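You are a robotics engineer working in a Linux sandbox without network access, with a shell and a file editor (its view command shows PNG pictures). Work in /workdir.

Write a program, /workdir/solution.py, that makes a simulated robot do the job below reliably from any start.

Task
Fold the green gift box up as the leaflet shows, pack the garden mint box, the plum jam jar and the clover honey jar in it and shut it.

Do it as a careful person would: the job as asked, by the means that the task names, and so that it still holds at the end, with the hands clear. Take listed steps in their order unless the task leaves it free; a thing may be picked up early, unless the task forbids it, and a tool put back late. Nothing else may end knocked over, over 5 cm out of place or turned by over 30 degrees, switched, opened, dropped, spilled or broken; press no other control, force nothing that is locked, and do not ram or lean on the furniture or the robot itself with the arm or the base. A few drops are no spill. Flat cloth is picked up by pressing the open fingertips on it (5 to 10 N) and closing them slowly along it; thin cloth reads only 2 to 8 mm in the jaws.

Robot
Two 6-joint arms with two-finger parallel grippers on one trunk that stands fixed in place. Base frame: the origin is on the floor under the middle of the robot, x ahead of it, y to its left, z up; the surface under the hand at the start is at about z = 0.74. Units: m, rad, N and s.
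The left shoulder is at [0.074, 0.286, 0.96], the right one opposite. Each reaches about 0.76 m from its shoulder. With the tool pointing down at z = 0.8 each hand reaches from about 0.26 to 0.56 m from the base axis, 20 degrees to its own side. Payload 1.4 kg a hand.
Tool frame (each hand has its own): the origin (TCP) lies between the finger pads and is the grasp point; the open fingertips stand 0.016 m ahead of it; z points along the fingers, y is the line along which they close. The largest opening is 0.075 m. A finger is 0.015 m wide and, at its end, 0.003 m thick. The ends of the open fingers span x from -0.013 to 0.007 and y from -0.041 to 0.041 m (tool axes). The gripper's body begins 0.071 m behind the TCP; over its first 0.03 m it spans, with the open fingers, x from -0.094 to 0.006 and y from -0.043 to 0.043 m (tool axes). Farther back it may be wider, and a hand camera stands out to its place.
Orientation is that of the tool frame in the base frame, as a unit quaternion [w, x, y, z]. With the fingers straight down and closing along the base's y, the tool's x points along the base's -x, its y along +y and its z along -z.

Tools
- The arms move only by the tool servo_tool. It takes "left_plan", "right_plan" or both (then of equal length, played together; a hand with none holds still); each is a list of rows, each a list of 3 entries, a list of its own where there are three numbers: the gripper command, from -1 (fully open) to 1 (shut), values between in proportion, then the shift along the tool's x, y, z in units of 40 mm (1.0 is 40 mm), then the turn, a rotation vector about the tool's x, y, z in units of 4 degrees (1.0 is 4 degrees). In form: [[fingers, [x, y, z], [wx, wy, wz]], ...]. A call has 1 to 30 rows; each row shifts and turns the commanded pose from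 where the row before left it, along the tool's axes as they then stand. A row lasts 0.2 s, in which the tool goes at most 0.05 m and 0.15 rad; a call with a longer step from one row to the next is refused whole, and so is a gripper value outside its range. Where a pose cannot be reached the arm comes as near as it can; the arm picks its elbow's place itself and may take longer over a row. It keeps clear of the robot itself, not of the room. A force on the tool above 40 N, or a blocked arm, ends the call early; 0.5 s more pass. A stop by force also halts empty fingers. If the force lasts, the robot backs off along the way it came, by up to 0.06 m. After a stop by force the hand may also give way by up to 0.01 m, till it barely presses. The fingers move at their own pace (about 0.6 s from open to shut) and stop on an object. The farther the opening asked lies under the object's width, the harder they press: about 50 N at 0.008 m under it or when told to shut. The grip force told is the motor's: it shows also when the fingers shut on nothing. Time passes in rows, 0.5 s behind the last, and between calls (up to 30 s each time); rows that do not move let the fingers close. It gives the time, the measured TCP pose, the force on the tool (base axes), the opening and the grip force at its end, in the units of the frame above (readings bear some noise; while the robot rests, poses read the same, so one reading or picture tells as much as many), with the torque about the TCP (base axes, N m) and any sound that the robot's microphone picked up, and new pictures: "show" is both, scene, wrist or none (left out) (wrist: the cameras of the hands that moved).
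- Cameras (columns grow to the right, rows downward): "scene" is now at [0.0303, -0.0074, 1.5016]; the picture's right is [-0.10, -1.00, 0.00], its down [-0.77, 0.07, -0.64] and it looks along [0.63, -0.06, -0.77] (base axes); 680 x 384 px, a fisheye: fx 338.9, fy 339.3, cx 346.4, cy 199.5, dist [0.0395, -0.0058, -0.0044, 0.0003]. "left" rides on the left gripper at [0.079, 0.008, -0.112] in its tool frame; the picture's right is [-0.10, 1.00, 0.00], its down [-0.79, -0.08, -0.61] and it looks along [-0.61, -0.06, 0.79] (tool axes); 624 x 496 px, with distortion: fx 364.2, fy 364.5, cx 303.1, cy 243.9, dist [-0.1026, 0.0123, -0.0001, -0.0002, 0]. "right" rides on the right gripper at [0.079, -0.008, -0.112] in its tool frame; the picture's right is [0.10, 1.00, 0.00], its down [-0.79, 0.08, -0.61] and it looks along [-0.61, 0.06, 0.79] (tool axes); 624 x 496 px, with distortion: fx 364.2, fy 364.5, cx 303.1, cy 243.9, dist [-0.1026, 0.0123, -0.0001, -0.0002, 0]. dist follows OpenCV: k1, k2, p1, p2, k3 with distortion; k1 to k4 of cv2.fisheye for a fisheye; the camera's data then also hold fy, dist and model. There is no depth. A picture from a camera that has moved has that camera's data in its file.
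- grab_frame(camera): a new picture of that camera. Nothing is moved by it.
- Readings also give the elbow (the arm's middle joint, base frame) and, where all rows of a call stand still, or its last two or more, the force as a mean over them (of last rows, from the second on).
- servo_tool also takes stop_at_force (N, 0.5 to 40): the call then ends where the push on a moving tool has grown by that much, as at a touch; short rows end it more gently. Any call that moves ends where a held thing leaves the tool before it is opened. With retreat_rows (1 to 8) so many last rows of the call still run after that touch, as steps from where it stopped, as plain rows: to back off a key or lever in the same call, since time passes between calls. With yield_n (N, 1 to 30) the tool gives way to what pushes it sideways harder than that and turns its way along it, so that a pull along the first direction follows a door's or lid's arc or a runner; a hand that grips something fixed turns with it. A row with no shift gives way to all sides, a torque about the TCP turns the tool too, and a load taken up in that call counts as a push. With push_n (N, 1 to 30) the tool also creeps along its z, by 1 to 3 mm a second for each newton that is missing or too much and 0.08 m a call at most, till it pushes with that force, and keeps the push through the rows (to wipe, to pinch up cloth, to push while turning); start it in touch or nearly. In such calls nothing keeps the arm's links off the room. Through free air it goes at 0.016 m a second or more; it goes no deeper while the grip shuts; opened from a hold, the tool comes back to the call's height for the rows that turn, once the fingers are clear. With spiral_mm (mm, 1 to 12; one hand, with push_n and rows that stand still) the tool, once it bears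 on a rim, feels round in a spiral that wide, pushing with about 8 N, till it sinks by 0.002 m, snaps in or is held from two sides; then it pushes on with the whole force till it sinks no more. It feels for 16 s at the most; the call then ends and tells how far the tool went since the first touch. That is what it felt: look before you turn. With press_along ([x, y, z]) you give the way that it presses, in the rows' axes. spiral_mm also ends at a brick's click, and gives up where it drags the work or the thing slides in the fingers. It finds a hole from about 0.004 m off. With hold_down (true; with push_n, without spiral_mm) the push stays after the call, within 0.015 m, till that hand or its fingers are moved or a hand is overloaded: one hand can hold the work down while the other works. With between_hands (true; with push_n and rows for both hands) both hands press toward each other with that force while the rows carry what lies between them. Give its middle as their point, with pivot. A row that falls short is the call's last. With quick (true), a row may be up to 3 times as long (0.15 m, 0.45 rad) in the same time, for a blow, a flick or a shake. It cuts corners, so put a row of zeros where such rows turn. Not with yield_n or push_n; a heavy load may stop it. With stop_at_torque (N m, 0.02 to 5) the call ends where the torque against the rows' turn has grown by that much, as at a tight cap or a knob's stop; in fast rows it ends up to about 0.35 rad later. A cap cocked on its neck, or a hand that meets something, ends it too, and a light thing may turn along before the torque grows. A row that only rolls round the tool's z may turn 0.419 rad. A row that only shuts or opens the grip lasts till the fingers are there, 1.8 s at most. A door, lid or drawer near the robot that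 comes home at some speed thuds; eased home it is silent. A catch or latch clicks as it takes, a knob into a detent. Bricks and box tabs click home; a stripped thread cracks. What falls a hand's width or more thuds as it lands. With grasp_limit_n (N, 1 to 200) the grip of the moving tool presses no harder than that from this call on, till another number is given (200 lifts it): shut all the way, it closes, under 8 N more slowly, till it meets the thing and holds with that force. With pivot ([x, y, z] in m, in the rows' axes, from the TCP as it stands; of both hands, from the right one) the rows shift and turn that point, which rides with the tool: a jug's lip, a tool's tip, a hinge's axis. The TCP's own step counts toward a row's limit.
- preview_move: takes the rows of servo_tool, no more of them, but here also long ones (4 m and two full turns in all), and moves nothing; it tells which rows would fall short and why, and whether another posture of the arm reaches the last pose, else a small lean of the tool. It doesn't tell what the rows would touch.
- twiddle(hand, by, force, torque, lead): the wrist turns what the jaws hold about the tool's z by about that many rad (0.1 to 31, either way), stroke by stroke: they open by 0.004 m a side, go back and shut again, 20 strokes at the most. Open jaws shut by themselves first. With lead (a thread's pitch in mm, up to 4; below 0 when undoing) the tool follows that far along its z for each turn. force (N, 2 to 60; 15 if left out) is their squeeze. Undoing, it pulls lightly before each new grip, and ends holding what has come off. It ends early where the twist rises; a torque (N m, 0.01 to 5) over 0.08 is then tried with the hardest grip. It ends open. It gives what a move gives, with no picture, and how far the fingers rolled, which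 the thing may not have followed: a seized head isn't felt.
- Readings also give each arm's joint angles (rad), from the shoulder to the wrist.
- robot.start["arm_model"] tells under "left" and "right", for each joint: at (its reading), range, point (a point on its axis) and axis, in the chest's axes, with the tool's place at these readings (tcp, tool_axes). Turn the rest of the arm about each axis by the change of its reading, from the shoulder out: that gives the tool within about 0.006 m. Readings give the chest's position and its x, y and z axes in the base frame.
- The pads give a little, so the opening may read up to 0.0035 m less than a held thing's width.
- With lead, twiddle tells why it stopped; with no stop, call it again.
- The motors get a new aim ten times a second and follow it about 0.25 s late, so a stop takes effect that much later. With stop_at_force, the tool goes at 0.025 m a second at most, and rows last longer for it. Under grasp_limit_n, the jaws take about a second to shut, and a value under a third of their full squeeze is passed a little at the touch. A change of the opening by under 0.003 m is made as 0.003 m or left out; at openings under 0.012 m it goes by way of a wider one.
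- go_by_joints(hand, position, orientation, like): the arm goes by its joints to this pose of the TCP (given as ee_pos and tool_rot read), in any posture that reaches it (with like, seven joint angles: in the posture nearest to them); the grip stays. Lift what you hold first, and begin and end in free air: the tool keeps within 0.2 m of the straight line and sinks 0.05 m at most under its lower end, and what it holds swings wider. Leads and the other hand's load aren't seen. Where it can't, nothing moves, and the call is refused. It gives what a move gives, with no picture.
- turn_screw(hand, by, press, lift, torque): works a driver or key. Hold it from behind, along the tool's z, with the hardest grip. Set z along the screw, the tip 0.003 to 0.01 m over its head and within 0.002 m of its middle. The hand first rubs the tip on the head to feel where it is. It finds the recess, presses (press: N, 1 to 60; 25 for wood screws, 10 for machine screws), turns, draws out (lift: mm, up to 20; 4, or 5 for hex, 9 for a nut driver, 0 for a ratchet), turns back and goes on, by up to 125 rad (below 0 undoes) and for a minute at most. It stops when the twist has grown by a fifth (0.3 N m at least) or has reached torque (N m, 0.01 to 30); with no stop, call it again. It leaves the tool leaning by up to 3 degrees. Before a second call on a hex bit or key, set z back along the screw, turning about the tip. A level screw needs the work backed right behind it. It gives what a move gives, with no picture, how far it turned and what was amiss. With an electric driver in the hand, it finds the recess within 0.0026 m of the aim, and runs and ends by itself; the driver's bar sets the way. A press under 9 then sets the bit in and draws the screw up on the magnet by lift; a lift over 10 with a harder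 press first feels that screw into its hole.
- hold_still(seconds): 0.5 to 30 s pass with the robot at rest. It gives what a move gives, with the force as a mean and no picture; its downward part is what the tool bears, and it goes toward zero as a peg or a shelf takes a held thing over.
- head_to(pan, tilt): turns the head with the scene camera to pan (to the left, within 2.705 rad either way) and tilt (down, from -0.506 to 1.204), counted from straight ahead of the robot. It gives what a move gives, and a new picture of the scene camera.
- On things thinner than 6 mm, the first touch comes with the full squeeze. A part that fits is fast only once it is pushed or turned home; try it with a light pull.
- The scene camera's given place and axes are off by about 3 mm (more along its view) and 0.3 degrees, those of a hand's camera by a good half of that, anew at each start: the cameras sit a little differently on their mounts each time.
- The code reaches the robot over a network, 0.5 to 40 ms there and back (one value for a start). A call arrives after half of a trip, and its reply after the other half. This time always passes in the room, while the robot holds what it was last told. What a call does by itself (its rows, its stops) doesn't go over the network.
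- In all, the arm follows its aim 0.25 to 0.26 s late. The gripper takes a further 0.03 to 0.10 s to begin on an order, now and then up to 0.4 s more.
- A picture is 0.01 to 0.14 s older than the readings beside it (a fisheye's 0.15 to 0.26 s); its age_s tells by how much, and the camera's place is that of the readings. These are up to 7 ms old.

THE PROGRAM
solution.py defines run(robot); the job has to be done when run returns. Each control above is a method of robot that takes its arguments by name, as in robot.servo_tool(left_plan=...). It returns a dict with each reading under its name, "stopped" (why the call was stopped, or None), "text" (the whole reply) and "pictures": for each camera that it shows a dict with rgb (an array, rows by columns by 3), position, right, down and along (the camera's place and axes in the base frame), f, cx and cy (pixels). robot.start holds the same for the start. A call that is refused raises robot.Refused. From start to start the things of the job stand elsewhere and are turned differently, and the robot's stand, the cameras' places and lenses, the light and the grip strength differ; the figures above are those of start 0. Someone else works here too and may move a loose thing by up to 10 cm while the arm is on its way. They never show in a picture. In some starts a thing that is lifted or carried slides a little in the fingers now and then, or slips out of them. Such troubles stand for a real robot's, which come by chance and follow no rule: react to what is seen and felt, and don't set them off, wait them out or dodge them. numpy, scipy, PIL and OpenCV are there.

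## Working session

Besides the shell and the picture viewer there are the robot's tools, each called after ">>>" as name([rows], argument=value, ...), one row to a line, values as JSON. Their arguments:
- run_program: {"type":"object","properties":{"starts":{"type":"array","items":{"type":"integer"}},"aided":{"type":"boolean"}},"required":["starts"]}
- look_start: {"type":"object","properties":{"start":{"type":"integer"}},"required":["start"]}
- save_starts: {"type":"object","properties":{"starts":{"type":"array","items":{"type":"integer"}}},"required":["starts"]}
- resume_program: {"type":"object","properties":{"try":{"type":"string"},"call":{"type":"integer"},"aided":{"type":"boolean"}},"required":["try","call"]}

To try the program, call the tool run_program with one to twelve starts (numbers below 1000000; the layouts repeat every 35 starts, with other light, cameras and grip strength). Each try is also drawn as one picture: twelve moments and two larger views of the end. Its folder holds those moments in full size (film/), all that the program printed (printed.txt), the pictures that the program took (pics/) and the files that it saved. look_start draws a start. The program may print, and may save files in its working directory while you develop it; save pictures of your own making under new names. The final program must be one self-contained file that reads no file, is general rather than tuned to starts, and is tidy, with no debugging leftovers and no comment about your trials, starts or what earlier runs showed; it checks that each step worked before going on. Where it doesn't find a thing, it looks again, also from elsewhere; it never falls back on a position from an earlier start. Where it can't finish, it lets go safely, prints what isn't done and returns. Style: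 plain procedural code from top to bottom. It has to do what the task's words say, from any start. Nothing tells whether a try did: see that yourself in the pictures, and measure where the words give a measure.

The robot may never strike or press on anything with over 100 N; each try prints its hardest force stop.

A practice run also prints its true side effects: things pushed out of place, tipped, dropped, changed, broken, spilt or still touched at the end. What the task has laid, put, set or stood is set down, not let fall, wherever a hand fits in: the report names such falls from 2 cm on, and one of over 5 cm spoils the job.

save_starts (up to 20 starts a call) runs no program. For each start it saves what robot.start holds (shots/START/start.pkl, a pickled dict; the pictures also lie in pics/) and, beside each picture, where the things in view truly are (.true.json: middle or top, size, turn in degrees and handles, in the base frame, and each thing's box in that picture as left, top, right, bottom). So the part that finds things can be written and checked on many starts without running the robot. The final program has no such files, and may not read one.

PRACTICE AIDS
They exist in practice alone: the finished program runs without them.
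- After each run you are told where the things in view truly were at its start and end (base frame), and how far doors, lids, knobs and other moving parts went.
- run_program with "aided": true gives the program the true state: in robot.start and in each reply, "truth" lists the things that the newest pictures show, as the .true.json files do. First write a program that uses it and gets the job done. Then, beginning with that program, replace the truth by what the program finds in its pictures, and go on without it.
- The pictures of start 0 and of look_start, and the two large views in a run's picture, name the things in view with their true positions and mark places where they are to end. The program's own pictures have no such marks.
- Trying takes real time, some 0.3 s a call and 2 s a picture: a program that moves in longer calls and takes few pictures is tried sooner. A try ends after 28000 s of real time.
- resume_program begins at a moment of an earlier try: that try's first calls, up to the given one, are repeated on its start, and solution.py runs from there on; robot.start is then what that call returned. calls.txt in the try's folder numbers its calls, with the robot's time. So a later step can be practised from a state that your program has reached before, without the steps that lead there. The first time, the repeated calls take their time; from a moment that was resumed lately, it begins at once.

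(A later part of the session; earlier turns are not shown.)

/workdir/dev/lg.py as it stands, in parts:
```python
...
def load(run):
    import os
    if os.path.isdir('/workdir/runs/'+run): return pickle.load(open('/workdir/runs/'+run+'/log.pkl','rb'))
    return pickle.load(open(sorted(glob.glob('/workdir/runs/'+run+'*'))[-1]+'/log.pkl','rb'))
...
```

```bash
cd /workdir/dev && cat fold.py
```

```text
# ---------------------------------------------------------------- holding and carrying
PACK_PLACE, LID_PLACE = vec(0.4, 0.12, np.radians(-82)), vec(0.415, 0.17, -np.pi / 2)  # x, y and turn of the box
def other(h):
    return 'left' if h == 'right' else 'right'
def own(h, R):
    """an orientation meant for the right side of the box, as the hand h needs it on its own side"""
    return R if h == 'right' else np.diag([-1, 1, 1]) @ R @ np.diag([1, -1, 1])
def across(h, v):
    """a vector meant for the right side of the box, as the hand h needs it on its own side"""
    return vec(*v) * [-SIDE[h], 1, 1]
def sided(h, p, R, width, force=NONE):
    """a key pose meant for the right side of the box, as the hand h needs it on its own side"""
    return pose(across(h, p), own(h, R), width, across(h, force))
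def finger(h, p, R, width, which, force=NONE):
    """like sided, but p is the straight edge of one fingertip, the one on the side 'which'"""
    return sided(h, vec(*p) - R @ [7, np.sign(R[:, 1] @ which) * width / 2, 0], R, width, force)
def stand_by(h, width=0):
    """takes the hand to a waiting place above its own side of the box"""
    keys = [sided(h, p, hand(-25, -25, lean), width) for p in ((215, 15, 135), (215, -40, 135), (215, 70, 135)) for lean in (15, 35)]
    travel(h, max(keys, key=lambda key: min(0.1, margin_at(h, key))))
def withdraw(h):
    """eases off, lets go, and backs the hand out along its fingers and upward"""
    p, R = ease_off(h)
    width = min(75, S[h]['width'] + 20) if S[h]['width'] > 1 else 0
    move(h, [(p, R, width, NONE)], rest=3, grasp_limit_n=200)
    back = -R[:, 2] * (0.06 if R[2, 2] < -0.5 else 0.1)
    back[0] = max(back[0], min(0, 0.2 - np.min(p[0] + HULL @ R[0])))
    for place in (p + back / 2 + UP * 0.005, p + back, p + back + UP * np.clip(TABLE + 0.15 - p[2] - back[2], 0, 0.1)):
        if margin_at(h, (place, R)) > -0.05:
            move(h, [(place, R, width, NONE)], speed=70)
def persist(step, *arguments, hands=SIDE, creases=()):
    """does a step; after a mishap these hands back off, the box and these creases are measured afresh, and the step is begun anew"""
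    for tries_left in (2, 1, 0):
        try:
            return step(*arguments)
        except RuntimeError as trouble:
            if not tries_left:
                raise
            print('Trying again, as', trouble)
            for h in SIDE:
                if h not in hands:
                    move(h, [S[h]['aim']])
            for h in hands:
                withdraw(h)
                if S['bent']:
                    stand_by(h, 40)
                else:
                    park(h)
            look(*hands, anew=creases)
def hold_base(h, p, R, newtons):
    """shut fingertips hold the base down"""
    travel(h, sided(h, vec(*p, 100) - R[:, 2] * [40, 40, 0], R, 0))
    look(h)
    move(h, [sided(h, (*p, 16), R, 0)])
    settle(h, 2.5)
    move(h, [sided(h, (*p, 3), R, 0, -3 * UP)], speed=30)
    bear(h, newtons)
def brace(h, x, y):
    """the holding hand adds this push along the table"""
    p, R, w, F = S[h]['aim']
    move(h, [(p, R, w, box_frame()[1] @ vec(x, y, F[2]))], rest=0)
def let_go(h, width=30, height=0.09):
    """the holding hand stops pressing, opens and rises"""
    p, R, w, F = S[h]['aim']
    move(h, [(p, R, w, NONE)], rest=0)
    if width:
        move(h, [(p, R, width, NONE)], rest=2, grasp_limit_n=200)
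    move(h, [(p + UP * 0.03, R, width, NONE), (p + UP * height - R[:, 2] * [0.04, 0.04, 0], R, width, NONE)])
def is_at(place):
    return np.abs((place - KNOWN[:3]) / [0.02, 0.03, 0.15]).max() < 1
def carry(h, goal):
    """slides the box, which this hand grips by a wall, to that place on the table"""
    for _ in range(3):
        look()
        way = goal - KNOWN[:3]
        if np.abs(way / [0.007, 0.012, 0.05]).max() < 1:
            return
        (_, _, w, F), (p, R), origin = S[h]['aim'], tip(h), box_frame()[0]
        p[2] = S[h]['aim'][0][2]
        keys = [(origin + [*way[:2] * t, 0.004] + rz(way[2] * t) @ (p - origin), rz(way[2] * t) @ R, w, NONE) for t in np.linspace(0, 1, 5)]
        move(h, keys, speed=60)
        settle(h, 3, 2)
        move(h, [(keys[-1][0] - UP * 0.004, keys[-1][1], w, F)], speed=60)
        KNOWN[:3] = goal
    look()
    check(is_at(goal), 'the box does not follow the hand')

# ---------------------------------------------------------------- bending the creases of the flat blank
def springs_back_to(most):
    """the angle at which a crease comes to rest after it was bent that far"""
    return 0.66 * most - 12
def pinch(name, at, most, wanted):
    """one fingertip holds the card down at a crease while the other lifts the panel by its edge, till it stays that far up"""
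    if name == 'front':
        h, camera, leans, squeeze, inset = 'right', 0, (38,), 12, 7
    else:
        h, camera, leans, squeeze, inset = 'left', -90, (0, 8, 16, 24, 32), 9, 5
    _, _, out, outline = PANELS[name]
    o = vec(cos(out), sin(out), 0)
    length = np.max((np.array(outline) - at) @ o[:2])
    start = length + 12
    def key(R, d, degrees, z=3, gap=start, width=start, press=0):
        T = turn([-o[1], o[0], 0], -degrees)
        return pose(vec(*at, z) - o * d + T @ (o * gap / 2 + UP * 7 * max(0, -R[2, 0])), T @ R, width, -UP * press)
    above = easiest(h, [[key(hand(camera, camera, lean), 5, a, z) for a, z in ((-3, 70), (-3, 3), (most, 3))] for lean in leans])[0]
    R, likely = turn([-o[1], o[0], 0], -3) @ box_frame()[1].T @ above[1], angle(name)
    travel(h, above)
    for _ in range(6):
        look(h, expect={name: likely})
        raised = max(0, angle(name))
        if raised > wanted:
            return
        tilt = next((a for a in (*range(most, 38, -3), 38, 34) if margin_at(h, key(R, 5, a)) > 0.12 * (a > 38)), 30)
        move(h, [key(R, inset, -3, 45), key(R, inset, -3, 14)])
        settle(h)
        move(h, [key(R, inset, -3, press=4)], speed=30)
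        press = bear(h, 12 + squeeze)
        d = max(inset - 2, start / 2 - (local(tip(h)[0]) - vec(*at, 0)) @ o)
        move(h, [key(R, d, -3, gap=length * cos(raised) + d, width=0, press=press)], rest=5, grasp_limit_n=squeeze + 5)
        gap = S[h]['width'] + 2
        if gap > 0.7 * length:
            move(h, [key(R, d, a, gap=gap - 2 * sin(a), width=0, press=press) for a in np.linspace(2, tilt, 10)], speed=60, rest=2, grasp_limit_n=squeeze)
            move(h, [key(R, d, tilt * part, gap=gap, width=0, press=press * part) for part in np.linspace(1, 0.6, 4)], speed=80, rest=0)
            move(h, [key(R, d, tilt * 0.6, press=press / 3)], rest=2, grasp_limit_n=200)
            move(h, [key(R, d, tilt * 0.4, 15), key(R, d, 0, 20), key(R, d, 0, 80)])
            likely = springs_back_to(raised + tilt)
        else:
            move(h, [key(R, d, -3, 6), key(R, d, 0, 80)], grasp_limit_n=200)
    raise RuntimeError('the %s does not stay bent' % name)
def fold_back_ear(side):
    """the left hand raises a back ear, takes it by its faces and bends it over till it stays upright"""
    h, name, most = 'left', side + ' back ear', 148
    pinch(name, across(side, (94.9, 86, 0))[:2], 58, 32)
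    def key(degrees, r, width, press=0):
        R = turn([0, -SIDE[side], 0], 90 - degrees) @ hand(-90, -90, 41)
        return pose(across(side, (94.9 + r * cos(degrees), 97, 1.5 + r * sin(degrees))), R, width, -UP * press)
    for _ in range(3):
        first = np.clip(angle(name) + 10, 50, 90)
        travel(h, key(first + 8, 100, 40))
        move(h, [key(first, 65, 40)])
        settle(h)
        move(h, [key(first, 28, 30)], speed=60)
        move(h, [key(first, 28, 0)], rest=5, grasp_limit_n=30)
        move(h, [key(a, 28, 0, 7) for a in np.linspace(first + 4, most, 8)], speed=90)
        wait(5)
        move(h, [key(a, 28, 0, 5) for a in (120, 92)])
        move(h, [key(90, 30, 30)], rest=2, grasp_limit_n=200)
        move(h, [key(90, 110, 50)])
        look(h, expect={name: 86})
        if angle(name) > 79:
            return
        most = min(162, most + 8)
    check(angle(name) > 72, 'the %s does not stay up' % name)
def bend_flaps():
    """raises the edges that a finger has to get under later"""
    stand_by('left', 72)
    for name, at, tilt, wanted in (('right inner', (168.2, 0), 55, 13), ('left inner', (-168.2, 0), 55, 13), ('left wing', (-87.1, 190), 52, 14)):
        persist(pinch, name, at, tilt, wanted, hands=['left'], creases=[[name]])
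def fold_back_ears():
    for side in ('right', 'left'):
        persist(fold_back_ear, side, hands=['left'], creases=[[side + ' back ear']])
    stand_by('left', 75)

# ---------------------------------------------------------------- front wall and front ears
def behind(wall, x, degrees, r):
    """a point on the outer face of the front (-1) or back (+1) wall"""
    return vec(x, wall * (59 + r * cos(degrees) + 1.5 * sin(degrees)), 1.5 + r * sin(degrees) - 1.5 * cos(degrees))
def spring(wall, degrees, r):
    """the push that the crease of that wall takes"""
    return vec(0, -wall * sin(degrees), cos(degrees)) * (100 + 1.6 * degrees) / r
def on_front(degrees, push=1, shift=NONE):
    """the right hand astride the front wall: its outer finger rides on the wall's edge, and later pushes on its face"""
    r, width, lean, below, more = (np.interp(degrees, (21, 35, 50, 65, 85, 100, 120, 135, 156), values) for values in (
        (62.6, 62.6, 62.6, 62.6, 62.6, 47, 47, 49, 50),
        (75, 75, 75, 75, 60, 45, 40, 32, 24),
        (4, 6, 9, 13, 17, 22, 26, 28, 28),
        (17, 17, 18, 18, 17, 0, 0, 0, 0),
        (0, 0, 0, 0, 0, 1, 1, 1.3, 1.7)))
    force = spring(-1, degrees, 52) * more if more else vec(0, 3.7, 1.3 * (30 < degrees < 60))
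    return finger('right', behind(-1, -14, degrees, r) - UP * below + shift, turn([1, 0, 0], lean) @ hand(0, 0, 43), width, [0, -1, 0], force * push)
def raise_front():
    """the right hand bends the front wall over till it stays upright, while the left one holds the base"""
    h, most = 'right', 150
    stand_by(h, 72)
    pinch('front', (60, -59), 50, 29)
    stand_by(h, 75)
    stand_by('left')
    hold_base('left', (79, 32), hand(-12, -12, 37), 27)
    for _ in range(3):
        first = angle('front')
        travel(h, on_front(first, 0, (0, -7, 80)))
        look(h)
        move(h, [on_front(first, 0, (0, -7, 0))])
        settle(h)
        brace('left', 0, -3)
        for stretch in ((first, 35, 50, 65, 85), (100,), (120,), (135, most)):
            move(h, [on_front(a, 1 if first < 55 else min(1, (a - first) / 50)) for a in stretch if a >= first], speed=50)
            settle(h, 2.5)
        wait(10)
        truth() #DEV
        brace('left', 0, 0)
        move(h, [on_front(120, 0, (0, -3, 0)), on_front(100, 0, (0, -5, 0)), on_front(85, 0, (0, -12, 0)), on_front(85, 0, (0, -12, 60))])
        look(h, expect={'front': 89, 'left front ear': -28, 'right front ear': -28})
        if not 72 < angle('front') < 84:
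            break
    check(angle('front') > 81, 'the front wall does not stay up')
    stand_by(h)
    let_go('left', 0)
    stand_by('left')
def grip_front(h):
    """the hand takes the front wall by its faces and holds the box down with it"""
    def key(r, width, press=0):
        return sided(h, behind(-1, 58, angle('front'), r) + [0, 1.5, 0], turn([1, 0, 0], 90 - angle('front')) @ hand(0, 0, 32), width, -UP * press)
    travel(h, key(115, 40))
    look(h)
    move(h, [key(38, 36)])
    settle(h)
    move(h, [key(38, 0)], rest=5, grasp_limit_n=25)
    check(1 < S[h]['width'] < 8, 'the front wall is not in the %s hand' % h)
    believe({'front': 86})
    move(h, [key(38, 0, 14)])
def fold_front_ear(h):
    """shut fingertips sweep the ear in, while the other hand holds the front wall"""
    name, most = h + ' front ear', 148
    grip_front(other(h))
    carry(other(h), workplace(-60 if h == 'right' else -68))
    def key(degrees, r=38, push=1, gap=0, lift=0):
        along, normal = vec(cos(degrees), sin(degrees), 0), vec(sin(degrees), -cos(degrees), 0)
        p = turn([1, 0, 0], 4) @ (vec(94.9, 0, 24 + lift) + along * r + normal * (6 + gap)) + [0, -59, 1.5]
        return sided(h, p, hand(-12, -8, 36), 0, -normal * 100 / r * push)
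    for _ in range(3):
        first = angle(name)
        travel(h, key(first, 45, 0, 24, 70))
        move(h, [key(first, 38, 0, 20)], rest=0)
        move(h, [key(a) for a in np.linspace(first, most, 11)], speed=70)
        settle(h, 2.5, 2)
        wait(8)
        truth() #DEV
        move(h, [key(a, push=0) for a in (125, 105, 85, 65)] + [key(55, 50, 0, 25, 25), key(40, 50, 0, 25, 80)])
        look(h, expect={name: 88})
        if angle(name) > 81:
            break
        most = min(162, most + 8)
    check(angle(name) > 79, 'the %s does not stay in' % name)
    stand_by(h, 40)
    if h == 'left':
        carry('right', workplace(-46))
    let_go(other(h))
    stand_by(other(h))
def fold_front():
    persist(raise_front, creases=[['front'], ['left front ear'], ['right front ear']])
def fold_front_ears():
    for h in ('right', 'left'):
        persist(fold_front_ear, h, creases=[['front'], [h + ' front ear']])

# ---------------------------------------------------------------- back wall and side walls
def on_lid(degrees, x, width, dip=0, above=0, push=0, press=0, pitch=None):
    """the left hand at the lid's side, its lower finger at the outer face of the lid or its wing"""
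    pitch = np.interp(degrees, (20, 37, 50, 65, 77), (-20, 2, 11, 19, 22)) if pitch is None else pitch
    R = turn([1, 0, 0], degrees - 90) @ turn(UP, -dip) @ hand(0, 0, 90 - pitch)
    inward = vec(0, -sin(degrees), cos(degrees))
    p = behind(1, x, degrees, 121) + inward * (above + 1.5 * (width == 0))
    return finger('left', p, R, width, -inward, spring(1, degrees, 121) * push - UP * press)
def on_wing_root(degrees, width=0, push=1):
    """the left hand with the lid's wing between its jaws"""
    dip = np.interp(degrees, (0, 24, 50, 77), (28, 25, 14, 6))
    return on_lid(degrees, 102, width, dip, 15 * np.tan(np.radians(dip)), push)
def hold_lid(degrees):
    """the left hand, which has the lid by its side, tips it up to that angle and bears down on it"""
    move('left', [on_lid(degrees, 2.6 - local(tip('left')[0])[0], 0, press=4)], speed=60)
    settle('left', 2.5)
def grip_wing():
    """the left hand's lower finger feels for the table, goes just above it under the raised wing, and the jaws take that"""
    h = 'left'
    look(h, expect={'left wing': angle('left wing')})
    back, dip = max(0, angle('back')), np.clip(angle('left wing') + 6, 28, 42)
    def low(x, above, press=0):
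        return on_lid(back, x, 40, dip, above, press=press)
    move(h, [low(165, 9)])
    settle(h, 2.5)
    level = -5
    if back < 8:
        move(h, [low(165, 3, 3)], speed=30)
        bear(h, 5)
        level = (tip(h)[0] - low(165, 0)[0])[2] * 1000 + 5
    move(h, [low(165, level)], speed=40)
    settle(h, 2)
    move(h, [low(128, level), low(102, max(level, 7))], speed=40)
    settle(h, 3)
    move(h, [low(102, 8)[:2] + (8, NONE), on_wing_root(back + 1, push=0)], speed=60, rest=4, grasp_limit_n=30)
    return S[h]['width'] > 1
def raise_back():
    """the left hand lifts the lid by its wing, which brings the back wall up, and takes hold of the lid"""
    h = 'left'
    hold_base('right', (-5, 30), hand(0, -30, 36), 16)
    for _ in range(3):
        travel(h, on_lid(max(0, angle('back')), 175, 40, 28, 80))
        if grip_wing():
            first = angle('back')
            move(h, [on_wing_root(max(a, first), push=push) for a, push in ((4, 2), (14, 2), (22, 1))], speed=70)
            settle(h, 3)
            move(h, [on_wing_root(max(a, first)) for a in (22, 30, 37, 50, 65, 77, 90)], speed=60, grasp_limit_n=8)
            settle(h, 3)
            move(h, [on_wing_root(a, push=0) for a in (77, 56)], speed=60)
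            look(expect={'back': 54, 'left wing': 8})
            move(h, [on_wing_root(56, 22, 0)], rest=2)
            move(h, [on_lid(56, 73, 22, 11)], speed=50)
            settle(h, 3)
            move(h, [on_lid(a, 73, 22, dip, push=0.5) for a, dip in ((66, 6), (77, 2))], speed=60)
            move(h, [on_lid(77, 73, 0, push=0.5)], rest=5, grasp_limit_n=30)
            look(expect={'back': 72, 'lid': 5, 'left wing': 3})
            if S[h]['width'] > 1 and angle('back') > 62:
                let_go('right', 0, 0.11)
                stand_by('right')
                hold_lid(77)
                carry(h, workplace(-46))
                return
        release_lid()
        look(h, expect={'back': 25, 'left wing': 25})
    raise RuntimeError('the back wall does not come up')
def on_inner(outer, inner, r):
    """a point on the outside of the right inner wall, and the direction into it"""
    top = max(0, min(inner / 2, inner - 22))
    R, t = folded({'right outer': outer, 'right top': top, 'right inner': inner - top})['right inner']
    return R @ [168.2 + r, 20, 0] + t, R[:, 2]
def at_side(h, p, lean, width, force=NONE, pitch=30, which=-1):
    """the hand astride its side wall, with the inner (-1) or outer (1) fingertip at p"""
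    return finger(h, p, turn([0, 1, 0], lean) @ hand(-90, -90, pitch), width, [which, 0, 0], force)
def raise_outer(h):
    """the jaws take the inner wall by its faces and lift the outer wall with it, which breaks that crease in"""
    def key(outer, inner, width, force=NONE, shift=NONE):
        slope = max(58, outer + inner)
        p = np.maximum(on_inner(outer, inner, 60.3)[0] - 20 * vec(cos(slope), 0.7, sin(slope)), (0, 0, 7))
        return at_side(h, p + shift, 90 - slope, width, force, 33, 1)
    outer, inner = max(0, angle(h + ' outer')), angle(h + ' inner')
    travel(h, key(outer, inner, 40, shift=(26, 0, 70)))
    look(h)
    move(h, [key(outer, inner, 40, shift=(24, 0, 2))])
    settle(h)
    steep = max(inner, 60 - outer)
    move(h, [key(outer, inner, 40)] + [key(outer, a, 40, (-2.5, 0, 0)) for a in np.linspace(inner, steep, 4)], speed=50)
    move(h, [key(outer, steep, 14, (-2, 0, -1))], speed=40)
    settle(h, 2.5, 2)
    truth() #DEV
    move(h, [key(outer, steep, 0, (-2, 0, 0))], rest=5, grasp_limit_n=40)
    check(1 < S[h]['width'] < 8, 'the %s inner wall is not in the hand' % h)
    move(h, [key(o, i, 0, (-4, 0, 1 - o / 25)) for o, i in ((14, 66), (30, 68), (48, 56), (62, 42), (76, 30)) if o > outer], speed=50)
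    wait(2)
    truth() #DEV
    move(h, [key(60, 34, 0), key(43, 36, 0)], speed=60)
    move(h, [key(43, 36, 30, shift=(15, 0, 0))], speed=50, rest=2, grasp_limit_n=200)
    move(h, [key(43, 36, 30, shift=shift) for shift in ((20, -8, 42), (95, -8, 42))])
    look(h, expect={h + ' outer': 44, h + ' inner': 30})
    check(angle(h + ' outer') > 25, 'the %s outer wall does not stay up' % h)
def roll_side(h):
    """one finger rolls the inner wall over the ears, while the other keeps the outer wall upright"""
    def push(outer, inner, lean, width, gap=0):
        p, n = on_inner(outer, inner, 43)
        return at_side(h, p - (3 + gap) * n, lean, width, NONE if gap else 3.3 * n if outer < 90 else (-1, 0, -3.3), np.interp(inner, (35, 150), (44, 50)))
    outer, inner = angle(h + ' outer'), angle(h + ' inner')
    travel(h, push(outer, inner, 32, 60, 55))
    move(h, [push(outer, inner, 32, 60, 10)])
    settle(h)
    stations = ((55, 40, 32, 60), (72, 48, 32, 60), (88, 62, 30, 60), (90, 86, 24, 59))
    stations = [(o, max(i, inner), *more) for o, i, *more in stations if o > min(outer, 89)]
    move(h, [push(outer, inner, 32, 60)] + [push(*station) for station in stations], speed=50, grasp_limit_n=15)
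    look(expect={h + ' outer': 84, h + ' inner': 84})
    check(angle(h + ' outer') > 68, 'the %s outer wall does not come up' % h)
    if h == 'right':
        hold_lid(101)
        look(expect={'back': 88, 'lid': 10})
    move(h, [push(90, 110, 14, 54), push(90, 130, 6, 42), push(90, 150, 0, 30)], speed=50, grasp_limit_n=15)
    believe({h + ' front ear': 90, h + ' back ear': 90, h + ' outer': 90, h + ' inner': 150})
    check(tip(h)[0][2] - S[h]['aim'][0][2] < 0.014, 'the %s inner wall does not go down' % h)
def stands_by_itself(h):
    """whether the side wall has stood upright, unheld, after this pressing and the one before; a click can go unheard"""
    believe({h + ' top': 90, h + ' inner': 90})
    look(h, anew=[[h + ' outer']])
    believe({h + ' top': 0})
    before, S[h]['stood'] = S[h].get('stood'), angle(h + ' outer') > 85
    return before and S[h]['stood']
def latch_side(h):
    """the palm presses the double wall down while the jaws line its tabs up with the slots, till they click"""
    def clamp(width, press, z=16, rest=3, grip=200):
        move(h, [at_side(h, (95 - width / 2, 20, z), 0, width, -UP * press, 50)], speed=40, rest=rest, grasp_limit_n=grip)
    look()
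    S[h]['contact'], S['clicks'] = vec(0.007, 0, -0.083), 0
    clamp(0, 0, 34, 5)
    check(5 < S[h]['width'] < 14, 'the %s wall is not between the jaws' % h)
    clamp(34, 0, 34, 1)
    clamp(34, 6)
    light = bear(h, 9)
    for newtons in (30, 35, 35):
        check(local(tip(h)[0])[2] < 36, 'the hand does not sit down on the %s wall' % h)
        clamp(34, light)
        hard = bear(h, newtons)
        clamp(34, hard, rest=15)
        clamp(34, light - 3, rest=1)
        clamp(0, light - 3, rest=5)
        clamp(0, hard - 6, rest=2)
        hard = bear(h, newtons)
        for width, grip, rest in ((0, 12, 12), (0, 5, 12), (16, 30, 12)):
            clamp(width, hard, rest=rest, grip=grip)
        if S['clicks'] > 1:
            break
    move(h, [at_side(h, (84, 20, 28), 0, 24, pitch=50)], speed=30, rest=2, grasp_limit_n=200)
    S[h]['contact'] = NONE
    move(h, [at_side(h, (80, 0, 90), 0, 30, pitch=40), at_side(h, (175, -12, 105), 0, 30, pitch=35)])
    check(S['clicks'] or stands_by_itself(h), 'the %s tabs have not clicked' % h)
    S['locked'] |= {h + ' ' + part for part in ('outer', 'top', 'inner', 'front ear', 'back ear')}
    believe(dict.fromkeys(S['locked'], 90))
    S['bent'] -= S['locked']
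def lid_point(x, lid, s, off=0):
    """a point on the lid, s from its crease, when the back wall is upright"""
    return vec(x, 60 - s * sin(lid) + off * cos(lid), 64.5 + s * cos(lid) + off * sin(lid))
def on_wing(h, degrees, gap=0, push=1, d=32, face=1):
    """shut fingertips behind (face 1) or before (face -1) the upright lid's wing"""
    along, normal = vec(cos(degrees), -sin(degrees), 0), vec(sin(degrees), cos(degrees), 0) * face
    toward = np.interp(degrees, (0, 40, 140), (-12, -22, -90))
    R = hand(toward, toward, np.interp(degrees, (0, 140), (42, 56)))
    return sided(h, lid_point(87.1, angle('lid'), 52) + along * d + normal * (5 + gap), R, 0, -normal * 3.5 * push)
def bend_wing_back():
    """the left wing is pushed back, out of the way of the rising inner wall"""
    h, name = 'left', 'left wing'
    for most in (-24, -34, -44):
        first = angle(name)
        if first < -2:
            return
        travel(h, on_wing(h, first, 22, 0, 90, -1))
        move(h, [on_wing(h, first, 18, 0, 34, -1)])
        settle(h, 2.5)
        move(h, [on_wing(h, a, 0, 1, 34, -1) for a in np.linspace(first, most, 4)], speed=50, rest=8)
        truth() #DEV
        move(h, [on_wing(h, 0, 15, 0, d, -1) for d in (34, 90)])
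        look(h, expect={'lid': 0, name: -6})
    check(angle(name) < 2, 'the left wing stays in the way')
def fold_side(h):
    """folds one double side wall over the ears and locks its tabs in the base"""
    if h == 'left':
        bend_wing_back()
        brace('right', -3, 0)
    if angle(h + ' outer') < 25:
        raise_outer(h)
    roll_side(h)
    if h == 'left':
        brace('right', 0, 0)
    latch_side(h)
def grip_side(h, y=-12, pitch=30, press=12):
    """the hand takes its finished side wall by the faces and holds the box down with it"""
    travel(h, at_side(h, (75, y - 20, 110), 0, 40, pitch=pitch))
    look(h)
    move(h, [at_side(h, (76, y, 32), 0, 38, pitch=pitch)])
    settle(h)
    move(h, [at_side(h, (95, y, 32), 0, 0, pitch=pitch)], rest=5, grasp_limit_n=30)
    check(5 < S[h]['width'] < 15, 'the %s wall is not in the hand' % h)
    move(h, [at_side(h, (95, y, 32), 0, 0, -press * UP, pitch)])
def release_side(h):
    move(h, [(*S[h]['aim'][:3], NONE)], rest=0)
    move(h, [(*S[h]['aim'][:2], 30, NONE)], rest=2, grasp_limit_n=200)
    move(h, [pose(local(S[h]['aim'][0]) + across(h, shift), box_frame()[1].T @ S[h]['aim'][1], 30) for shift in ((0, -12, 45), (90, -25, 75))])
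def hold_at(h, place):
    stand_by(h, 40)
    grip_side(h, *((-12, 30) if h == 'right' else (-16, 46)))
    carry(h, place)
def bring_box(place, afterward):
    """the left hand slides the open box to that place, unless it is there"""
    if not is_at(place):
        hold_at('left', place)
        release_side('left')
        afterward('left')
def release_lid():
    move('left', [(*S['left']['aim'][:2], 50, NONE)], rest=3, grasp_limit_n=200)
    degrees = angle('back')
    move('left', [on_lid(degrees + 6, 165, 50, 28 * cos(degrees), pitch=np.interp(degrees, (0, 80), (-20, 52)))])
    stand_by('left')
def fold_back_and_right():
    """the left hand keeps the back wall up by the lid while the right one folds its side"""
    if not is_at(workplace(-46)):
        grip_front('right')
        carry('right', workplace(-46))
        let_go('right')
    raise_back()
    persist(fold_side, 'right', hands=['right'], creases=[['right outer', 'right inner']])
    stand_by('right', 40)
    release_lid()
    look('left', expect={'back': 88, 'lid': 0, 'left wing': 8})
def fold_left():
    """the right hand holds the box while the left one folds its side, and then takes it to the place for packing"""
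    grip_side('right', press=20)
    carry('right', vec(0.41, 0.17, np.radians(-88)))
    if 'left top' not in S['locked']:
        persist(fold_side, 'left', hands=['left'], creases=[['left outer', 'left inner']])
        stand_by('left')
    carry('right', PACK_PLACE)
    release_side('right')
def fold_right_side():
    persist(fold_back_and_right, creases=[['back'], ['left wing'], ['right outer', 'right inner']])
def fold_left_side():
    persist(fold_left, creases=[['left outer', 'left inner']])
```

```bash
cd /workdir/dev && cat dbg.py stages.py
```

```text
# ======== development only
import pickle, sys, traceback
np.set_printoptions(suppress=True,linewidth=200)
TN={'front wall':'front','back wall':'back','lid':'lid','tuck flap':'tuck'}
for _s in SIDE: TN.update({_s+' front ear':_s+' front ear',_s+' back ear':_s+' back ear',_s+' outer wall':_s+' outer',_s+' wall top':_s+' top',_s+' inner wall':_s+' inner',_s+' lid wing':_s+' wing'})
AB={n:''.join(w[0] for w in n.split()) if ' ' in n else {'front':'F','back':'B'}.get(n,n) for n in NAMES}
TRUE={}
class Log:
    def __init__(s, robot):
        s.r = robot; s.start = robot.start; s.Refused = robot.Refused; s.log = []; s.n = 0
        s.keep('start', {}, robot.start)
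    def keep(s, name, kw, r):
        d = {k: v for k, v in r.items() if k != 'pictures'}
        d['pictures'] = {c: {k: (v if k != 'rgb' else cv2.imencode('.jpg', v[:, :, ::-1], [1, 97])[1]) for k, v in p.items()} for c, p in (r.get('pictures') or {}).items()}
        d['known']=KNOWN.copy(); d['at']=caller()
        s.log.append((s.n, name, kw, d))
        if d['pictures']:
          for t in r.get('truth',[]):
            k=t['name'].replace('green gift box','').strip()
            if k in TN: TRUE[TN[k]]=t['now']
            else: TRUE[k or 'box']=t
    def __getattr__(s, name):
        def f(**kw):
            s.n += 1
            r = getattr(s.r, name)(**kw)
            s.keep(name, kw, r)
            for l in r.get('text','').split('\n'):
                if 'lick' in l or 'ound' in l or 'thud' in l or 'out of reach' in l: print('! #%d'%s.n,caller(),l[:150])
            if r.get('stopped'): print('! #%d'%s.n,caller(),'STOP',str(r['stopped'])[:110])
            return r
        return f
def caller():
    f=sys._getframe(); out=[]
    while f:
        n=f.f_code.co_name
        if f.f_globals is globals() and n[0]!='<' and n not in('caller','f','keep','send','move','move_both','travel','settle','bear','look','snap','wrapped','run','where','truth','wait','__init__','after_look','check'): out.append('%s:%d'%(n,f.f_lineno-f.f_code.co_firstlineno))
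        f=f.f_back
    return out[0] if out else ''
def where(h,t=''):
    p,R=tip(h); Q=box_frame()[1]
    print('   m #%d'%S['robot'].n,caller(),t,h[0],local(p).round(1),'err',((p-S[h]['aim'][0])@Q*1000).round(),'F',(S[h]['force']@Q).round(),'w',round(S[h]['width'],1),S[h]['grip'])
def state(): return ' '.join('%s=%.0f'%(AB[k],v) for k,v in TRUE.items() if k in AB and abs(v)>1.5)
def truth(*cams):
    for c in ('scene',*cams): S['robot'].grab_frame(camera=c)
    b=TRUE.get('box'); print('  T #%d'%S['robot'].n,caller(),b and (b['centre'],b['yaw'],b['tilt']),state())
def wrap(name,after):
    f=globals()[name]
    def wrapped(*a,**k):
        try: r=f(*a,**k)
        except RuntimeError as e:
            if name=='look': after(None,*a,**k)
            raise
        after(r,*a,**k); return r
    globals()[name]=wrapped
def after_look(views,*hands,expect={},anew=()):
    if anew: expect=[k for g in anew for k in g]
    b=TRUE.get('box'); e=''
    if b: e='err %.0f %.0f %.0f'%(*(KNOWN[:2]-b['centre'][:2])*1000,np.degrees(KNOWN[2])-b['yaw'])+(' TILT %d'%b['tilt'] if b['tilt']>1 else '')
    print('L #%d'%S['robot'].n,caller(),'%.0f %.0f %.0f'%(KNOWN[0]*1000,KNOWN[1]*1000,np.degrees(KNOWN[2])),e,views and ','.join('%d/%d'%(v['agree'],v['belied']) for v in views),' '.join('%s %.0f(%.0f)'%(AB[k],angle(k),TRUE.get(k,-99)) for k in expect),'|',state())
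wrap('look',after_look)
wrap('move',lambda r,h,*a,**k:where(h)); wrap('move_both',lambda r,*a,**k:[where(h) for h in SIDE]); wrap('settle',lambda r,h,*a,**k:where(h,'settled')); wrap('bear',lambda r,h,*a,**k:where(h,'bear %.0f'%r))
wrap('find_tray',lambda r,v,*a:print('tray',v and v['camera'],r,[TRUE.get('preserves tray',{}).get(k) for k in('centre','yaw')])); wrap('survey_table',lambda r:print('table',np.round(r,3)))
def after_cal(r,h,n):
    e=KNOWN[SLOT[h]]; print('cal',h[0],(e[6:9]*1000).round(),np.degrees(e[12:18]).round(1),'scene',(KNOWN[SLOT['scene']][:3]*1000).round(1),np.degrees(KNOWN[SLOT['scene']][3:]).round(2))
wrap('calibrate',after_cal)
def after_item(r,name,view,near=0,span=0,packed=False):
    t=TRUE.get(name,{}); c=t.get('centre',[0,0,0])
    print('item #%d'%S['robot'].n,name[:5],view['camera'][0],'%.2f'%S.get('score',0),r and ('err',((r[0]-c)[:2]*1000).round(),round((r[1]-t.get('yaw',0)+180)%360-180) if 'mint' in name else ''),'true',local(c).round() if packed else c,t.get('tilt'))
wrap('find_item',after_item)
def mark(name):
    S.setdefault('marks',{})[name]=pickle.dumps(({k:v for k,v in S.items() if k not in('robot','reply','marks')},KNOWN,DOUBT,TRUE))
    print('MARK',name,S['robot'].n)
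def run(robot):
    robot=Log(robot)
    if 'RESUME' in globals() and len(robot.start.get('pictures',{}))<3: S.update(robot=robot,left={},right={},bent=set(),locked=set(),clicks=0); read(robot.start)
    else: begin(robot)
    first=0
    if 'RESUME' in globals():
        for name,st in RESUME.items():
            s,k,d,t=pickle.loads(st)
            if np.abs(s['left']['q']-S['left']['q']).max()+np.abs(s['right']['q']-S['right']['q']).max()<0.04:
                S.update(s); S.setdefault('clicks',0); S.setdefault('locked',set()); S.setdefault('packed',set()); KNOWN[:]=k; DOUBT[:]=d; TRUE.update(t); first=[n for n,_ in STAGES].index(name[0])+1
    old=sys.stdout; sys.stdout=open('out.txt','w')
    try:
        for name,f in STAGES[first:]:
            f(); mark(name)
            if name==LAST: break
    except Exception: traceback.print_exc(file=sys.stdout); print(traceback.format_exc().split('\n')[-2][:150],file=old)
    finally:
        pickle.dump(robot.log,open('log.pkl','wb')); pickle.dump(S.get('marks',{}),open('marks.pkl','wb')); sys.stdout.close(); sys.stdout=old
STAGES=[('lay',lay_out),('flaps',bend_flaps),('ears',fold_back_ears),('front',fold_front),('fears',fold_front_ears),('right',fold_right_side),('left',fold_left_side),('pack',pack_all),('wings',fold_wings),('lid',close_lid),('tidy',tidy_up)]
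```

```bash
cd /workdir/dev && ./ps 116_start220 360 500; ./ps 116_start239 400 520; ./ps 116_start228 300 520; ./ps 116_start224 300 470; cat > t50.py <<'E'
import sys,json,cv2,numpy as np
r=sys.argv[1]
L=[l.split() for l in open('/workdir/runs/%s/calls.txt'%r)]
import glob
P=sorted((int(f.split('/')[-1].split('_')[0]),f.split('_')[-1][0]) for f in glob.glob('/workdir/runs/%s/pics/*.png'%r))
P=[p for p in P if p[0]>0]
k=0; out=[]; t0=0
for n,t,_,w in L:
    if w in('grab_frame','head_to'):
        out.append((P[k][0],'[%d%s]'%P[k])); k+=1
    elif w!='preview_move': out.append((P[min(k,len(P)-1)][0],'%s%.1f'%(w[0] if w[0]!='s' else '',float(t)-t0)))
    t0=float(t)
print(len(P),k,' '.join(s for n,s in out if int(sys.argv[2])<=n<=int(sys.argv[3])))
E
python3 t50.py 116_start220 340 500; python3 t50.py 116_start239 380 520; python3 t50.py 116_start224 360 470
```

```text
368s 369l 375s 376r 409s 410l 411r 415s 416r 442s 443l 444r 448s 449r 467s 468r 472s 473l 481s 482r 
413s 414r 418s 419l 427s 428r 459s 460l 461r 464s 465r 469s 470l 479s 480r 506s 507r 513s 514l 
309s 310l 312s 313l 327s 328l 347s 348l 350s 351l 365s 366l 368s 369l 382s 383l 396s 397l 411s 412l 418s 419r 440s 441r 460s 461r 465s 466l 476s 477r 508s 509r 515s 516l 
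311s 312l 314s 315l 328s 329l 339s 340l 353s 354l 359s 360r 377s 378r 393s 394r 398s 399l 407s 408r 434s 435r 441s 442l 447s 451s 459s 460r 467s 468r 
228 228 1.7 0.9 0.9 0.9 1.5 1.6 1.3 1.7 5.0 1.9 1.3 2.5 [353s] [354l] 2.2 1.1 0.9 1.0 0.9 2.0 2.5 5.4 h5.5 2.9 1.1 1.6 [368s] [369l] 3.0 2.9 1.7 [375s] [376r] 1.5 0.9 1.4 2.1 1.2 1.7 1.0 1.1 1.4 1.3 1.1 0.9 1.2 1.1 1.3 1.3 1.1 2.1 1.8 [409s] [410l] [411r] 1.8 1.7 [415s] [416r] 1.6 0.9 0.9 2.0 2.1 1.3 1.7 3.8 1.4 1.5 1.3 1.1 1.0 1.1 1.1 1.4 1.3 1.1 2.1 2.2 [442s] [443l] [444r] 2.3 1.8 [448s] [449r] 1.6 0.9 1.0 0.9 1.9 2.2 1.3 1.7 4.9 1.9 1.4 2.5 [467s] [468r] 1.9 0.9 1.5 [472s] [473l] 1.7 0.9 1.5 1.9 1.6 1.9 [481s] [482r]
201 201 3.0 3.1 1.8 [384s] [385r] 1.6 0.9 0.9 1.0 1.7 2.1 1.1 1.7 4.9 2.0 1.3 2.3 [398s] [399r] 1.8 1.0 0.9 0.9 1.7 2.1 1.7 1.3 2.0 4.9 1.3 1.3 2.3 [413s] [414r] 1.8 0.9 1.5 [418s] [419l] 1.6 0.9 0.9 1.8 1.9 1.7 1.9 [427s] [428r] 1.8 0.9 1.0 0.7 2.3 0.9 0.9 0.9 1.1 1.0 1.1 0.9 1.6 0.9 0.9 1.0 1.4 1.1 1.4 1.3 1.1 2.1 1.5 1.1 1.5 1.5 1.1 1.7 2.2 [459s] [460l] [461r] 1.8 1.8 [464s] [465r] 2.0 1.1 1.6 [469s] [470l] 1.6 1.1 0.9 0.9 1.8 1.9 1.7 2.1 [479s] [480r] 1.9 0.9 0.9 0.9 0.7 1.2 0.9 1.2 0.9 1.1 0.9 0.9 0.9 1.3 0.9 0.9 1.1 1.8 0.9 1.0 0.9 h10.5 0.7 2.5 [506s] [507r] 2.1 1.5 1.7 1.5 1.7 [513s] [514l]
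220 220 [360r] 1.6 0.9 0.9 1.0 1.5 2.1 1.3 1.7 4.9 1.9 1.3 2.5 [377s] [378r] 1.8 1.0 1.5 2.1 1.3 1.7 4.9 1.9 1.3 2.5 [393s] [394r] 1.8 1.4 1.5 [398s] [399l] 1.5 0.9 0.9 1.5 2.0 1.3 1.9 [407s] [408r] 1.6 0.9 0.9 0.9 0.7 2.5 0.9 0.9 0.9 1.1 0.9 0.9 1.0 1.3 0.9 0.9 0.9 1.7 0.9 0.9 0.9 h10.5 0.7 2.3 [434s] [435r] 2.1 1.5 1.7 1.5 1.7 [441s] [442l] 1.5 1.0 3.3 1.3 [447s] 2.1 1.3 [451s] 1.5 1.1 3.2 0.8 1.0 h8.5 2.5 [459s] [460r] 1.7 1.1 1.3 1.7 1.7 1.7 [467s] [468r]
```

```bash
cd /workdir/runs && ls -d 1[01]*/log.pkl 09[5-9]*/log.pkl | tr '\n' ' '; echo; for f in $(ls 1[01]*/out.txt | tail -14); do echo == $f; grep -E "^item" $f | grep -v "true \[ *-\?[0-9]*\. " | sed -E "s/array|\('err', |true.*//g" | awk '{$1="";$2=""; printf "%s;", $0} END{print ""}' | tr -s ' ' | sed -E "s/\), ''\)//g; s/[][(),]//g" | cut -c1-700; done
```

```text
095_start49/log.pkl 096_start35/log.pkl 096_start36/log.pkl 096_start51/log.pkl 096_start53/log.pkl 096_start54/log.pkl 096_start55/log.pkl 097_start53/log.pkl 098_start53/log.pkl 099_start53/log.pkl 100_start56/log.pkl 100_start58/log.pkl 100_start59/log.pkl 100_start63/log.pkl 100_start65/log.pkl 100_start66/log.pkl 101_start42/log.pkl 101_start50/log.pkl 101_start57/log.pkl 101_start61/log.pkl 101_start98/log.pkl 102_start61/log.pkl 103_start57/log.pkl 105_start110/log.pkl 110_start110/log.pkl 113_start155/log.pkl 114_start155/log.pkl 
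== 100_start63/out.txt
 garde s 1.09 -2. -1. -2; plum s 0.00 None; clove s 0.74  1. -2.; garde r 0.90 53. 46. -160; garde r 0.31 None; garde s 1.11  0. -1. -2; plum s 0.00 None; clove s 0.71  1. -2.; garde r 0.83 53. 46. -160; garde r 0.26 None; garde s 1.05 -3. -1. -2; plum s 0.00 None; clove s 0.75  0. -4.; garde r 0.88 55. 48. -160; garde r 0.30 None; garde s 1.10 -1. -1. -2; plum s 0.00 None; clove s 0.73  1. -2.; garde r 0.83 54. 46. -160; garde r 0.28 None; garde s 1.10 -1. -1. -2; plum s 0.00 None; clove s 0.71  1. -3.; garde r 0.86 54. 47. -160; garde r 0.29 None; garde s 1.07 -2. -1. -2; plum s 0.00 None; clove s 0.74  0. -4.; garde r 0.87 55. 48. -160; garde r 0.29 None; garde s 1.09 -1. -1. -2; plum s 0
== 100_start65/out.txt
 garde s 1.04  0. -5. -1; plum s 0.00 None; clove s 0.76  0. -3.; garde r 1.18 1. 3. -3; garde r 0.92 2. 1. 1; plum s 0.84  1. -3.; clove s 0.67  1. -3.; plum r 0.93  3. -4.; plum r 0.25 None; clove s 0.68  1. -3.; clove r 0.81  3. -3.; clove r 0.11 None;
== 100_start66/out.txt
 garde s 0.95 5. 6. -2; plum s 0.00 None; clove s 0.55 5. 1.; garde r 1.11 4. 6. -2; garde r 1.06 5. 0. 0; plum s 0.82 5. 3.; clove s 0.58 5. 1.; plum r 0.91 9. 3.; plum r 0.35 19. 10.; plum s 0.79 6. 3.; clove s 0.57 5. 1.; plum r 0.90 6. 4.; plum r 0.46 9. 6.; clove s 0.56 5. 1.; clove r 0.77 5. 1.; clove r 0.21 2. 6.;
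== 101_start42/out.txt
 garde s 1.06 -4. -1. -5; plum s 0.00 None; clove s 0.51 -2. -1.; garde r 1.03 -8. 0. -1; garde r 0.96 -8. 1. -1; plum s 0.77 -3. 0.; clove s 0.50 -2. -1.; plum r 0.90 -3. 2.; plum r 0.70 -4. 1.; clove s 0.51 -2. -1.; clove r 0.82 -3. 0.; clove r 0.67 -8. 1.;
== 101_start50/out.txt
 garde s 1.10  6. -1. -1; plum s 0.00 None; clove s 0.59 3. 0.; garde r 1.18 8. 2. -1; garde r 1.18 7. 2. -1; garde s 1.15 4. 1. -2; plum s 0.00 None; clove s 0.20  92. 159.; garde r 1.15 6. 2. -2; garde r 0.84 0. 4. 6; plum s 0.83  5. -1.; clove s 0.58 2. 0.; plum r 0.93 7. 0.; plum r 0.55  17. -10.; clove s 0.58 2. 0.; clove r 0.87 4. 3.; clove r 0.85 4. 5.;
== 101_start57/out.txt
 garde s 0.63 1. 6. -2; plum s 0.00 None; clove s 0.15 None; garde r 1.02 2. 5. -2; garde r 0.44 None; garde s 0.61 -2. -4. -5; plum s 0.59 2. 4.; clove s 0.13 None; garde r 1.06 0. 0. -3; garde r 0.92  1. -7. 1; plum s 0.59 2. 4.; clove s 0.13 None; plum r 0.85 2. 3.; plum r 0.58 5. 7.; clove s 0.11 None; clove s 0.15 None; clove s 0.13 None; clove s 0.12 None; clove s 0.14 None; clove s 0.13 None; clove s 0.10 None; clove s 0.15 None; clove s 0.13 None;
== 101_start61/out.txt
 garde s 1.04  5. -3. -3; plum s 0.00 None; clove s 0.61 -1. -4.; garde r 1.15 4. 1. -3; garde r 0.90 6. 2. 1; plum s 0.83  3. -6.; clove s 0.61 -1. -5.; plum r 0.90  4. -4.; plum r 0.38 14. -5.; clove s 0.61  0. -4.; clove r 0.77  1. -4.; clove r 0.79  5. -3.;
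== 101_start98/out.txt
 garde s 1.01 -3. -3. -3; plum s 0.00 None; clove s 0.55 -2. -3.; garde r 0.99 -3. -4. -3; garde r 0.69  3. -4. -1; plum s 0.73  1. -3.; clove s 0.55 -2. -3.; plum r 0.92  2. -2.; plum r 0.37  9. -4.; clove s 0.55 -2. -3.; clove r 0.74  0. -3.; clove r 0.75  4. -4.;
== 102_start61/out.txt

== 103_start57/out.txt
 garde s 0.67 2. 6. -4; plum s 0.00 None; clove s 0.12 None; garde r 0.99 1. 7. 0; garde r 0.47 None; garde s 0.65 1. 2. -3; plum s 0.58 2. 3.; clove s 0.12 None; garde r 1.10 3. 3. -1; garde r 1.08  8. -2. -1; plum s 0.57 2. 3.; clove s 0.13 None; plum r 0.86 2. 3.; plum r 0.61 5. 4.; clove s 0.09 None; clove r 0.76 1. 4.; clove r 0.77 2. 2.; clove r 0.75 4. 4.;
== 105_start110/out.txt

== 110_start110/out.txt
 garde s 0.72 1. 4. 0; plum s 0.00 None; clove s 0.48 -5. 3.; garde r 1.16 -3. 5. -2; garde r 0.85 -5. 2. 0; plum s 0.74 -1. 2.; clove s 0.47 -5. 3.; plum r 0.89 -2. 3.; plum r 0.39 4. 4.; clove s 0.40 -4. 4.; clove r 0.74 -6. 2.; clove r 0.66 -6. 2.;
== 113_start155/out.txt
 garde s 1.11  321. -175. 8; plum s 0.00 None; clove s 0.61  333. -258.; garde r 1.17  323. -172. 8; garde r 1.14  324. -174. 8; garde s 1.14  558. -126. 108; plum s 0.00 None; clove s 0.06 None; garde r 1.16  559. -128. 108; garde s 1.15  558. -126. 108; plum s 0.00 None; clove s 0.05 None; garde r 1.15  560. -128. 106;
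== 114_start155/out.txt
 garde s 1.11  321. -175. 8; plum s 0.00 None; clove s 0.61  333. -257.; garde r 1.16  323. -172. 8; garde r 1.16  320. -174. 8; garde s 1.15 384. -42. 14; plum s 0.00 None; clove s 0.23 364. -45.; garde r 1.17 386. -42. 14; garde r 0.82 381. -39. 18; garde s 1.13  455. -210. 12; plum s 0.00 None; clove s 0.21  434. -211.; garde r 1.15  456. -210. 10; garde r 0.82  452. -207. 18; plum s 0.85  345. -340.; clove s 0.61  333. -258.; plum r 0.95  347. -340.; plum r 0.92  356. -353.; plum s 0.82  344. -340.; clove s 0.61  332. -257.; plum r 0.93  347. -341.; plum r 0.92  356. -356.; clove s 0.60  332. -258.; clove r 0.86  332. -254.; clove r 0.62  332. -253.;
```

```bash
cd /workdir/dev && sed -n 1,95p vis.py
```

```text
# ---------------------------------------------------------------- the box (mm: x right, y toward the lid)
CARD = 3.0
def mirrored(half):
    return half + [(-x, y) for x, y in half[::-1]]
# name: parent, a point of the crease, azimuth in which the panel lies from it, outline in the flat blank
PANELS = {'base': (None, (0, 0), 0, mirrored([(98.3, -59), (98.3, 59)])),
          'front': ('base', (0, -59), -90, mirrored([(10, -121.6), (94.9, -121.6), (94.9, -59)])),
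          'back': ('base', (0, 59), 90, mirrored([(94.9, 59), (94.9, 122)])),
          'lid': ('back', (0, 122), 90, mirrored([(87.1, 122), (87.1, 236.4)])),
          'tuck': ('lid', (0, 236.4), 90, mirrored([(82.5, 236.4), (81.6, 277), (75.3, 287), (64, 292.7)]))}
for side, s in SIDE.items():
    EAR = [(94.9, 63), (146, 64), (149.4, 68), (149.4, 103.7), (125, 117.3), (94.9, 120.7)]
    for name, parent, crease, outline in (
            ('front ear', 'front', 94.9, [(x, -y) for x, y in EAR]),
            ('back ear', 'back', 94.9, EAR),
            ('outer', 'base', 98.3, [(98.3, -60.5), (161.3, -60.5), (161.3, 60.5), (98.3, 60.5)]),
            ('top', side + ' outer', 161.3, [(161.3, -56.4), (168.2, -56.4), (168.2, 56.4), (161.3, 56.4)]),
            ('inner', side + ' top', 168.2, [(168.2, -56.4), (228.5, -53), (228.5, 53), (168.2, 56.4)]),
            ('wing', 'lid', 87.1, [(87.1, 123.4), (105.7, 131), (118.3, 141.5), (131.7, 158.5), (140.5, 174), (140.4, 210.5), (87.1, 230)])):
        PANELS[side + ' ' + name] = (parent, (-s * crease, 0), 90 + 90 * s, [(-s * x, y) for x, y in outline])

def folded(angles):
    """for each panel the turn and shift that take it from the flat blank to its place"""
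    placed = {'base': (np.eye(3), np.zeros(3))}
    for name, (parent, crease, out, _) in PANELS.items():
        if parent:
            R, t = placed[parent]
            F, c = turn([sin(out), -cos(out), 0], angles.get(name, 0)), vec(*crease, CARD / 2)
            placed[name] = R @ F, t + R @ (c - F @ c)
    return placed
```

```bash
cd /workdir/dev && cat > t51.py <<'E'
import json,cv2,numpy as np
np.set_printoptions(suppress=True,precision=1)
d='/workdir/runs/116_start239/pics/'
E=np.array([0.079,-0.008,-0.112]); A=np.c_[[0.10,1.00,0.00],[-0.79,0.08,-0.61],[-0.61,0.06,0.79]]; u,_,v=np.linalg.svd(A); A=u@v
for n in (814,823,829,849,858,864,884,893,899):
    j=json.load(open(d+'%d_right.json'%n)); im=cv2.imread(d+'%d_right.png'%n).astype(int)
    if n==814: print(list(j))
    c=j.get('camera',j) if isinstance(j.get('camera',j),dict) else j
    b,g,r=im.transpose(2,0,1); m=np.uint8((r>1.9*g)&(r>95)&(b>0.75*g)); m=cv2.morphologyEx(m,cv2.MORPH_OPEN,np.ones((5,5)))
    m2=np.uint8((g>0.76*r)&(b<0.48*r)&(r>150)&(g<0.95*r)); m2=cv2.morphologyEx(m2,cv2.MORPH_OPEN,np.ones((3,3)))
    cs=max(cv2.findContours(m2,0,1)[0],key=len); x,y,w,h=cv2.boundingRect(cs); px=np.array([[[x+w/2,y+h/2]]])
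    K=np.array([[c['f'],0,c['cx']],[0,c['fy'],c['cy']],[0,0,1]]); q=np.r_[cv2.undistortPoints(px,K,np.array(c['dist'])).ravel(),1]
    Rc=np.c_[c['right'],c['down'],c['along']]; ray=Rc@q; o=np.array(c['position']); dist=0.043*c['f']/w
    P=o+ray*dist; Rt=Rc@A.T; tcp=o-Rt@E
    print(n,(x,y,w,h),'lid',P*1000,'in tool',(P-tcp)@Rt*1000,'tcp',tcp*1000,'y axis',Rt[:,1]*100,'z',Rt[:,2]*100)
E
python3 t51.py
```

```text
['position', 'right', 'down', 'along', 'f', 'cx', 'cy', 'fy', 'dist', 'model', 'age_s']
814 (388, 65, 230, 265) lid [ 521.2 -158.1  924.2] in tool [ 48.5  33.9 -52.6] tcp [ 526.3 -231.5  894.9] y axis [82.6 55.6 -9.1] z [ 12.3 -33.5 -93.4]
823 (469, 111, 136, 160) lid [ 548.1 -213.3  892.1] in tool [ 30.5  74.7 -10.1] tcp [ 486.7 -266.5  895.1] y axis [94.8 30.4 -9.2] z [ -2.6 -21.3 -97.7]
829 (397, 31, 227, 177) lid [ 517.5 -203.9  842.4] in tool [ 60.6  35.2 -42.3] tcp [ 506.6 -285.   843.1] y axis [95.1 30.6 -3.6] z [ 14.4 -54.7 -82.4]
849 (380, 38, 244, 292) lid [ 515.  -157.4  922.2] in tool [ 52.2  31.1 -54.5] tcp [ 524.3 -232.9  892.5] y axis [82.8 55.2 -9.5] z [ 12.  -34.  -93.3]
858 (472, 115, 152, 158) lid [ 536.7 -211.9  901.6] in tool [ 35.3  69.6 -21.3] tcp [ 481.3 -270.4  894. ] y axis [94.8 30.5 -9.2] z [ -2.6 -21.3 -97.7]
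864 (417, 114, 207, 136) lid [ 516.4 -208.2  825.2] in tool [ 48.2  42.4 -43.9] tcp [ 494.1 -282.3  817.4] y axis [95.1 29.5 -9.2] z [  8.3 -52.8 -84.5]
884 (380, 62, 244, 267) lid [ 513.  -159.1  925.6] in tool [ 50.5  31.3 -55.8] tcp [ 521.5 -233.7  894. ] y axis [82.9 55.2 -9.2] z [ 12.3 -33.9 -93.3]
893 (474, 109, 150, 162) lid [ 541.9 -210.9  898.8] in tool [ 35.7  71.  -19.4] tcp [ 485.4 -269.7  893.2] y axis [94.8 30.4 -9.1] z [ -2.6 -21.1 -97.7]
899 (420, 121, 204, 99) lid [ 515.8 -212.6  819.8] in tool [ 49.8  43.3 -41.3] tcp [ 493.2 -287.1  817.8] y axis [ 95.   29.6 -10.3] z [  8.4 -55.7 -82.6]
```

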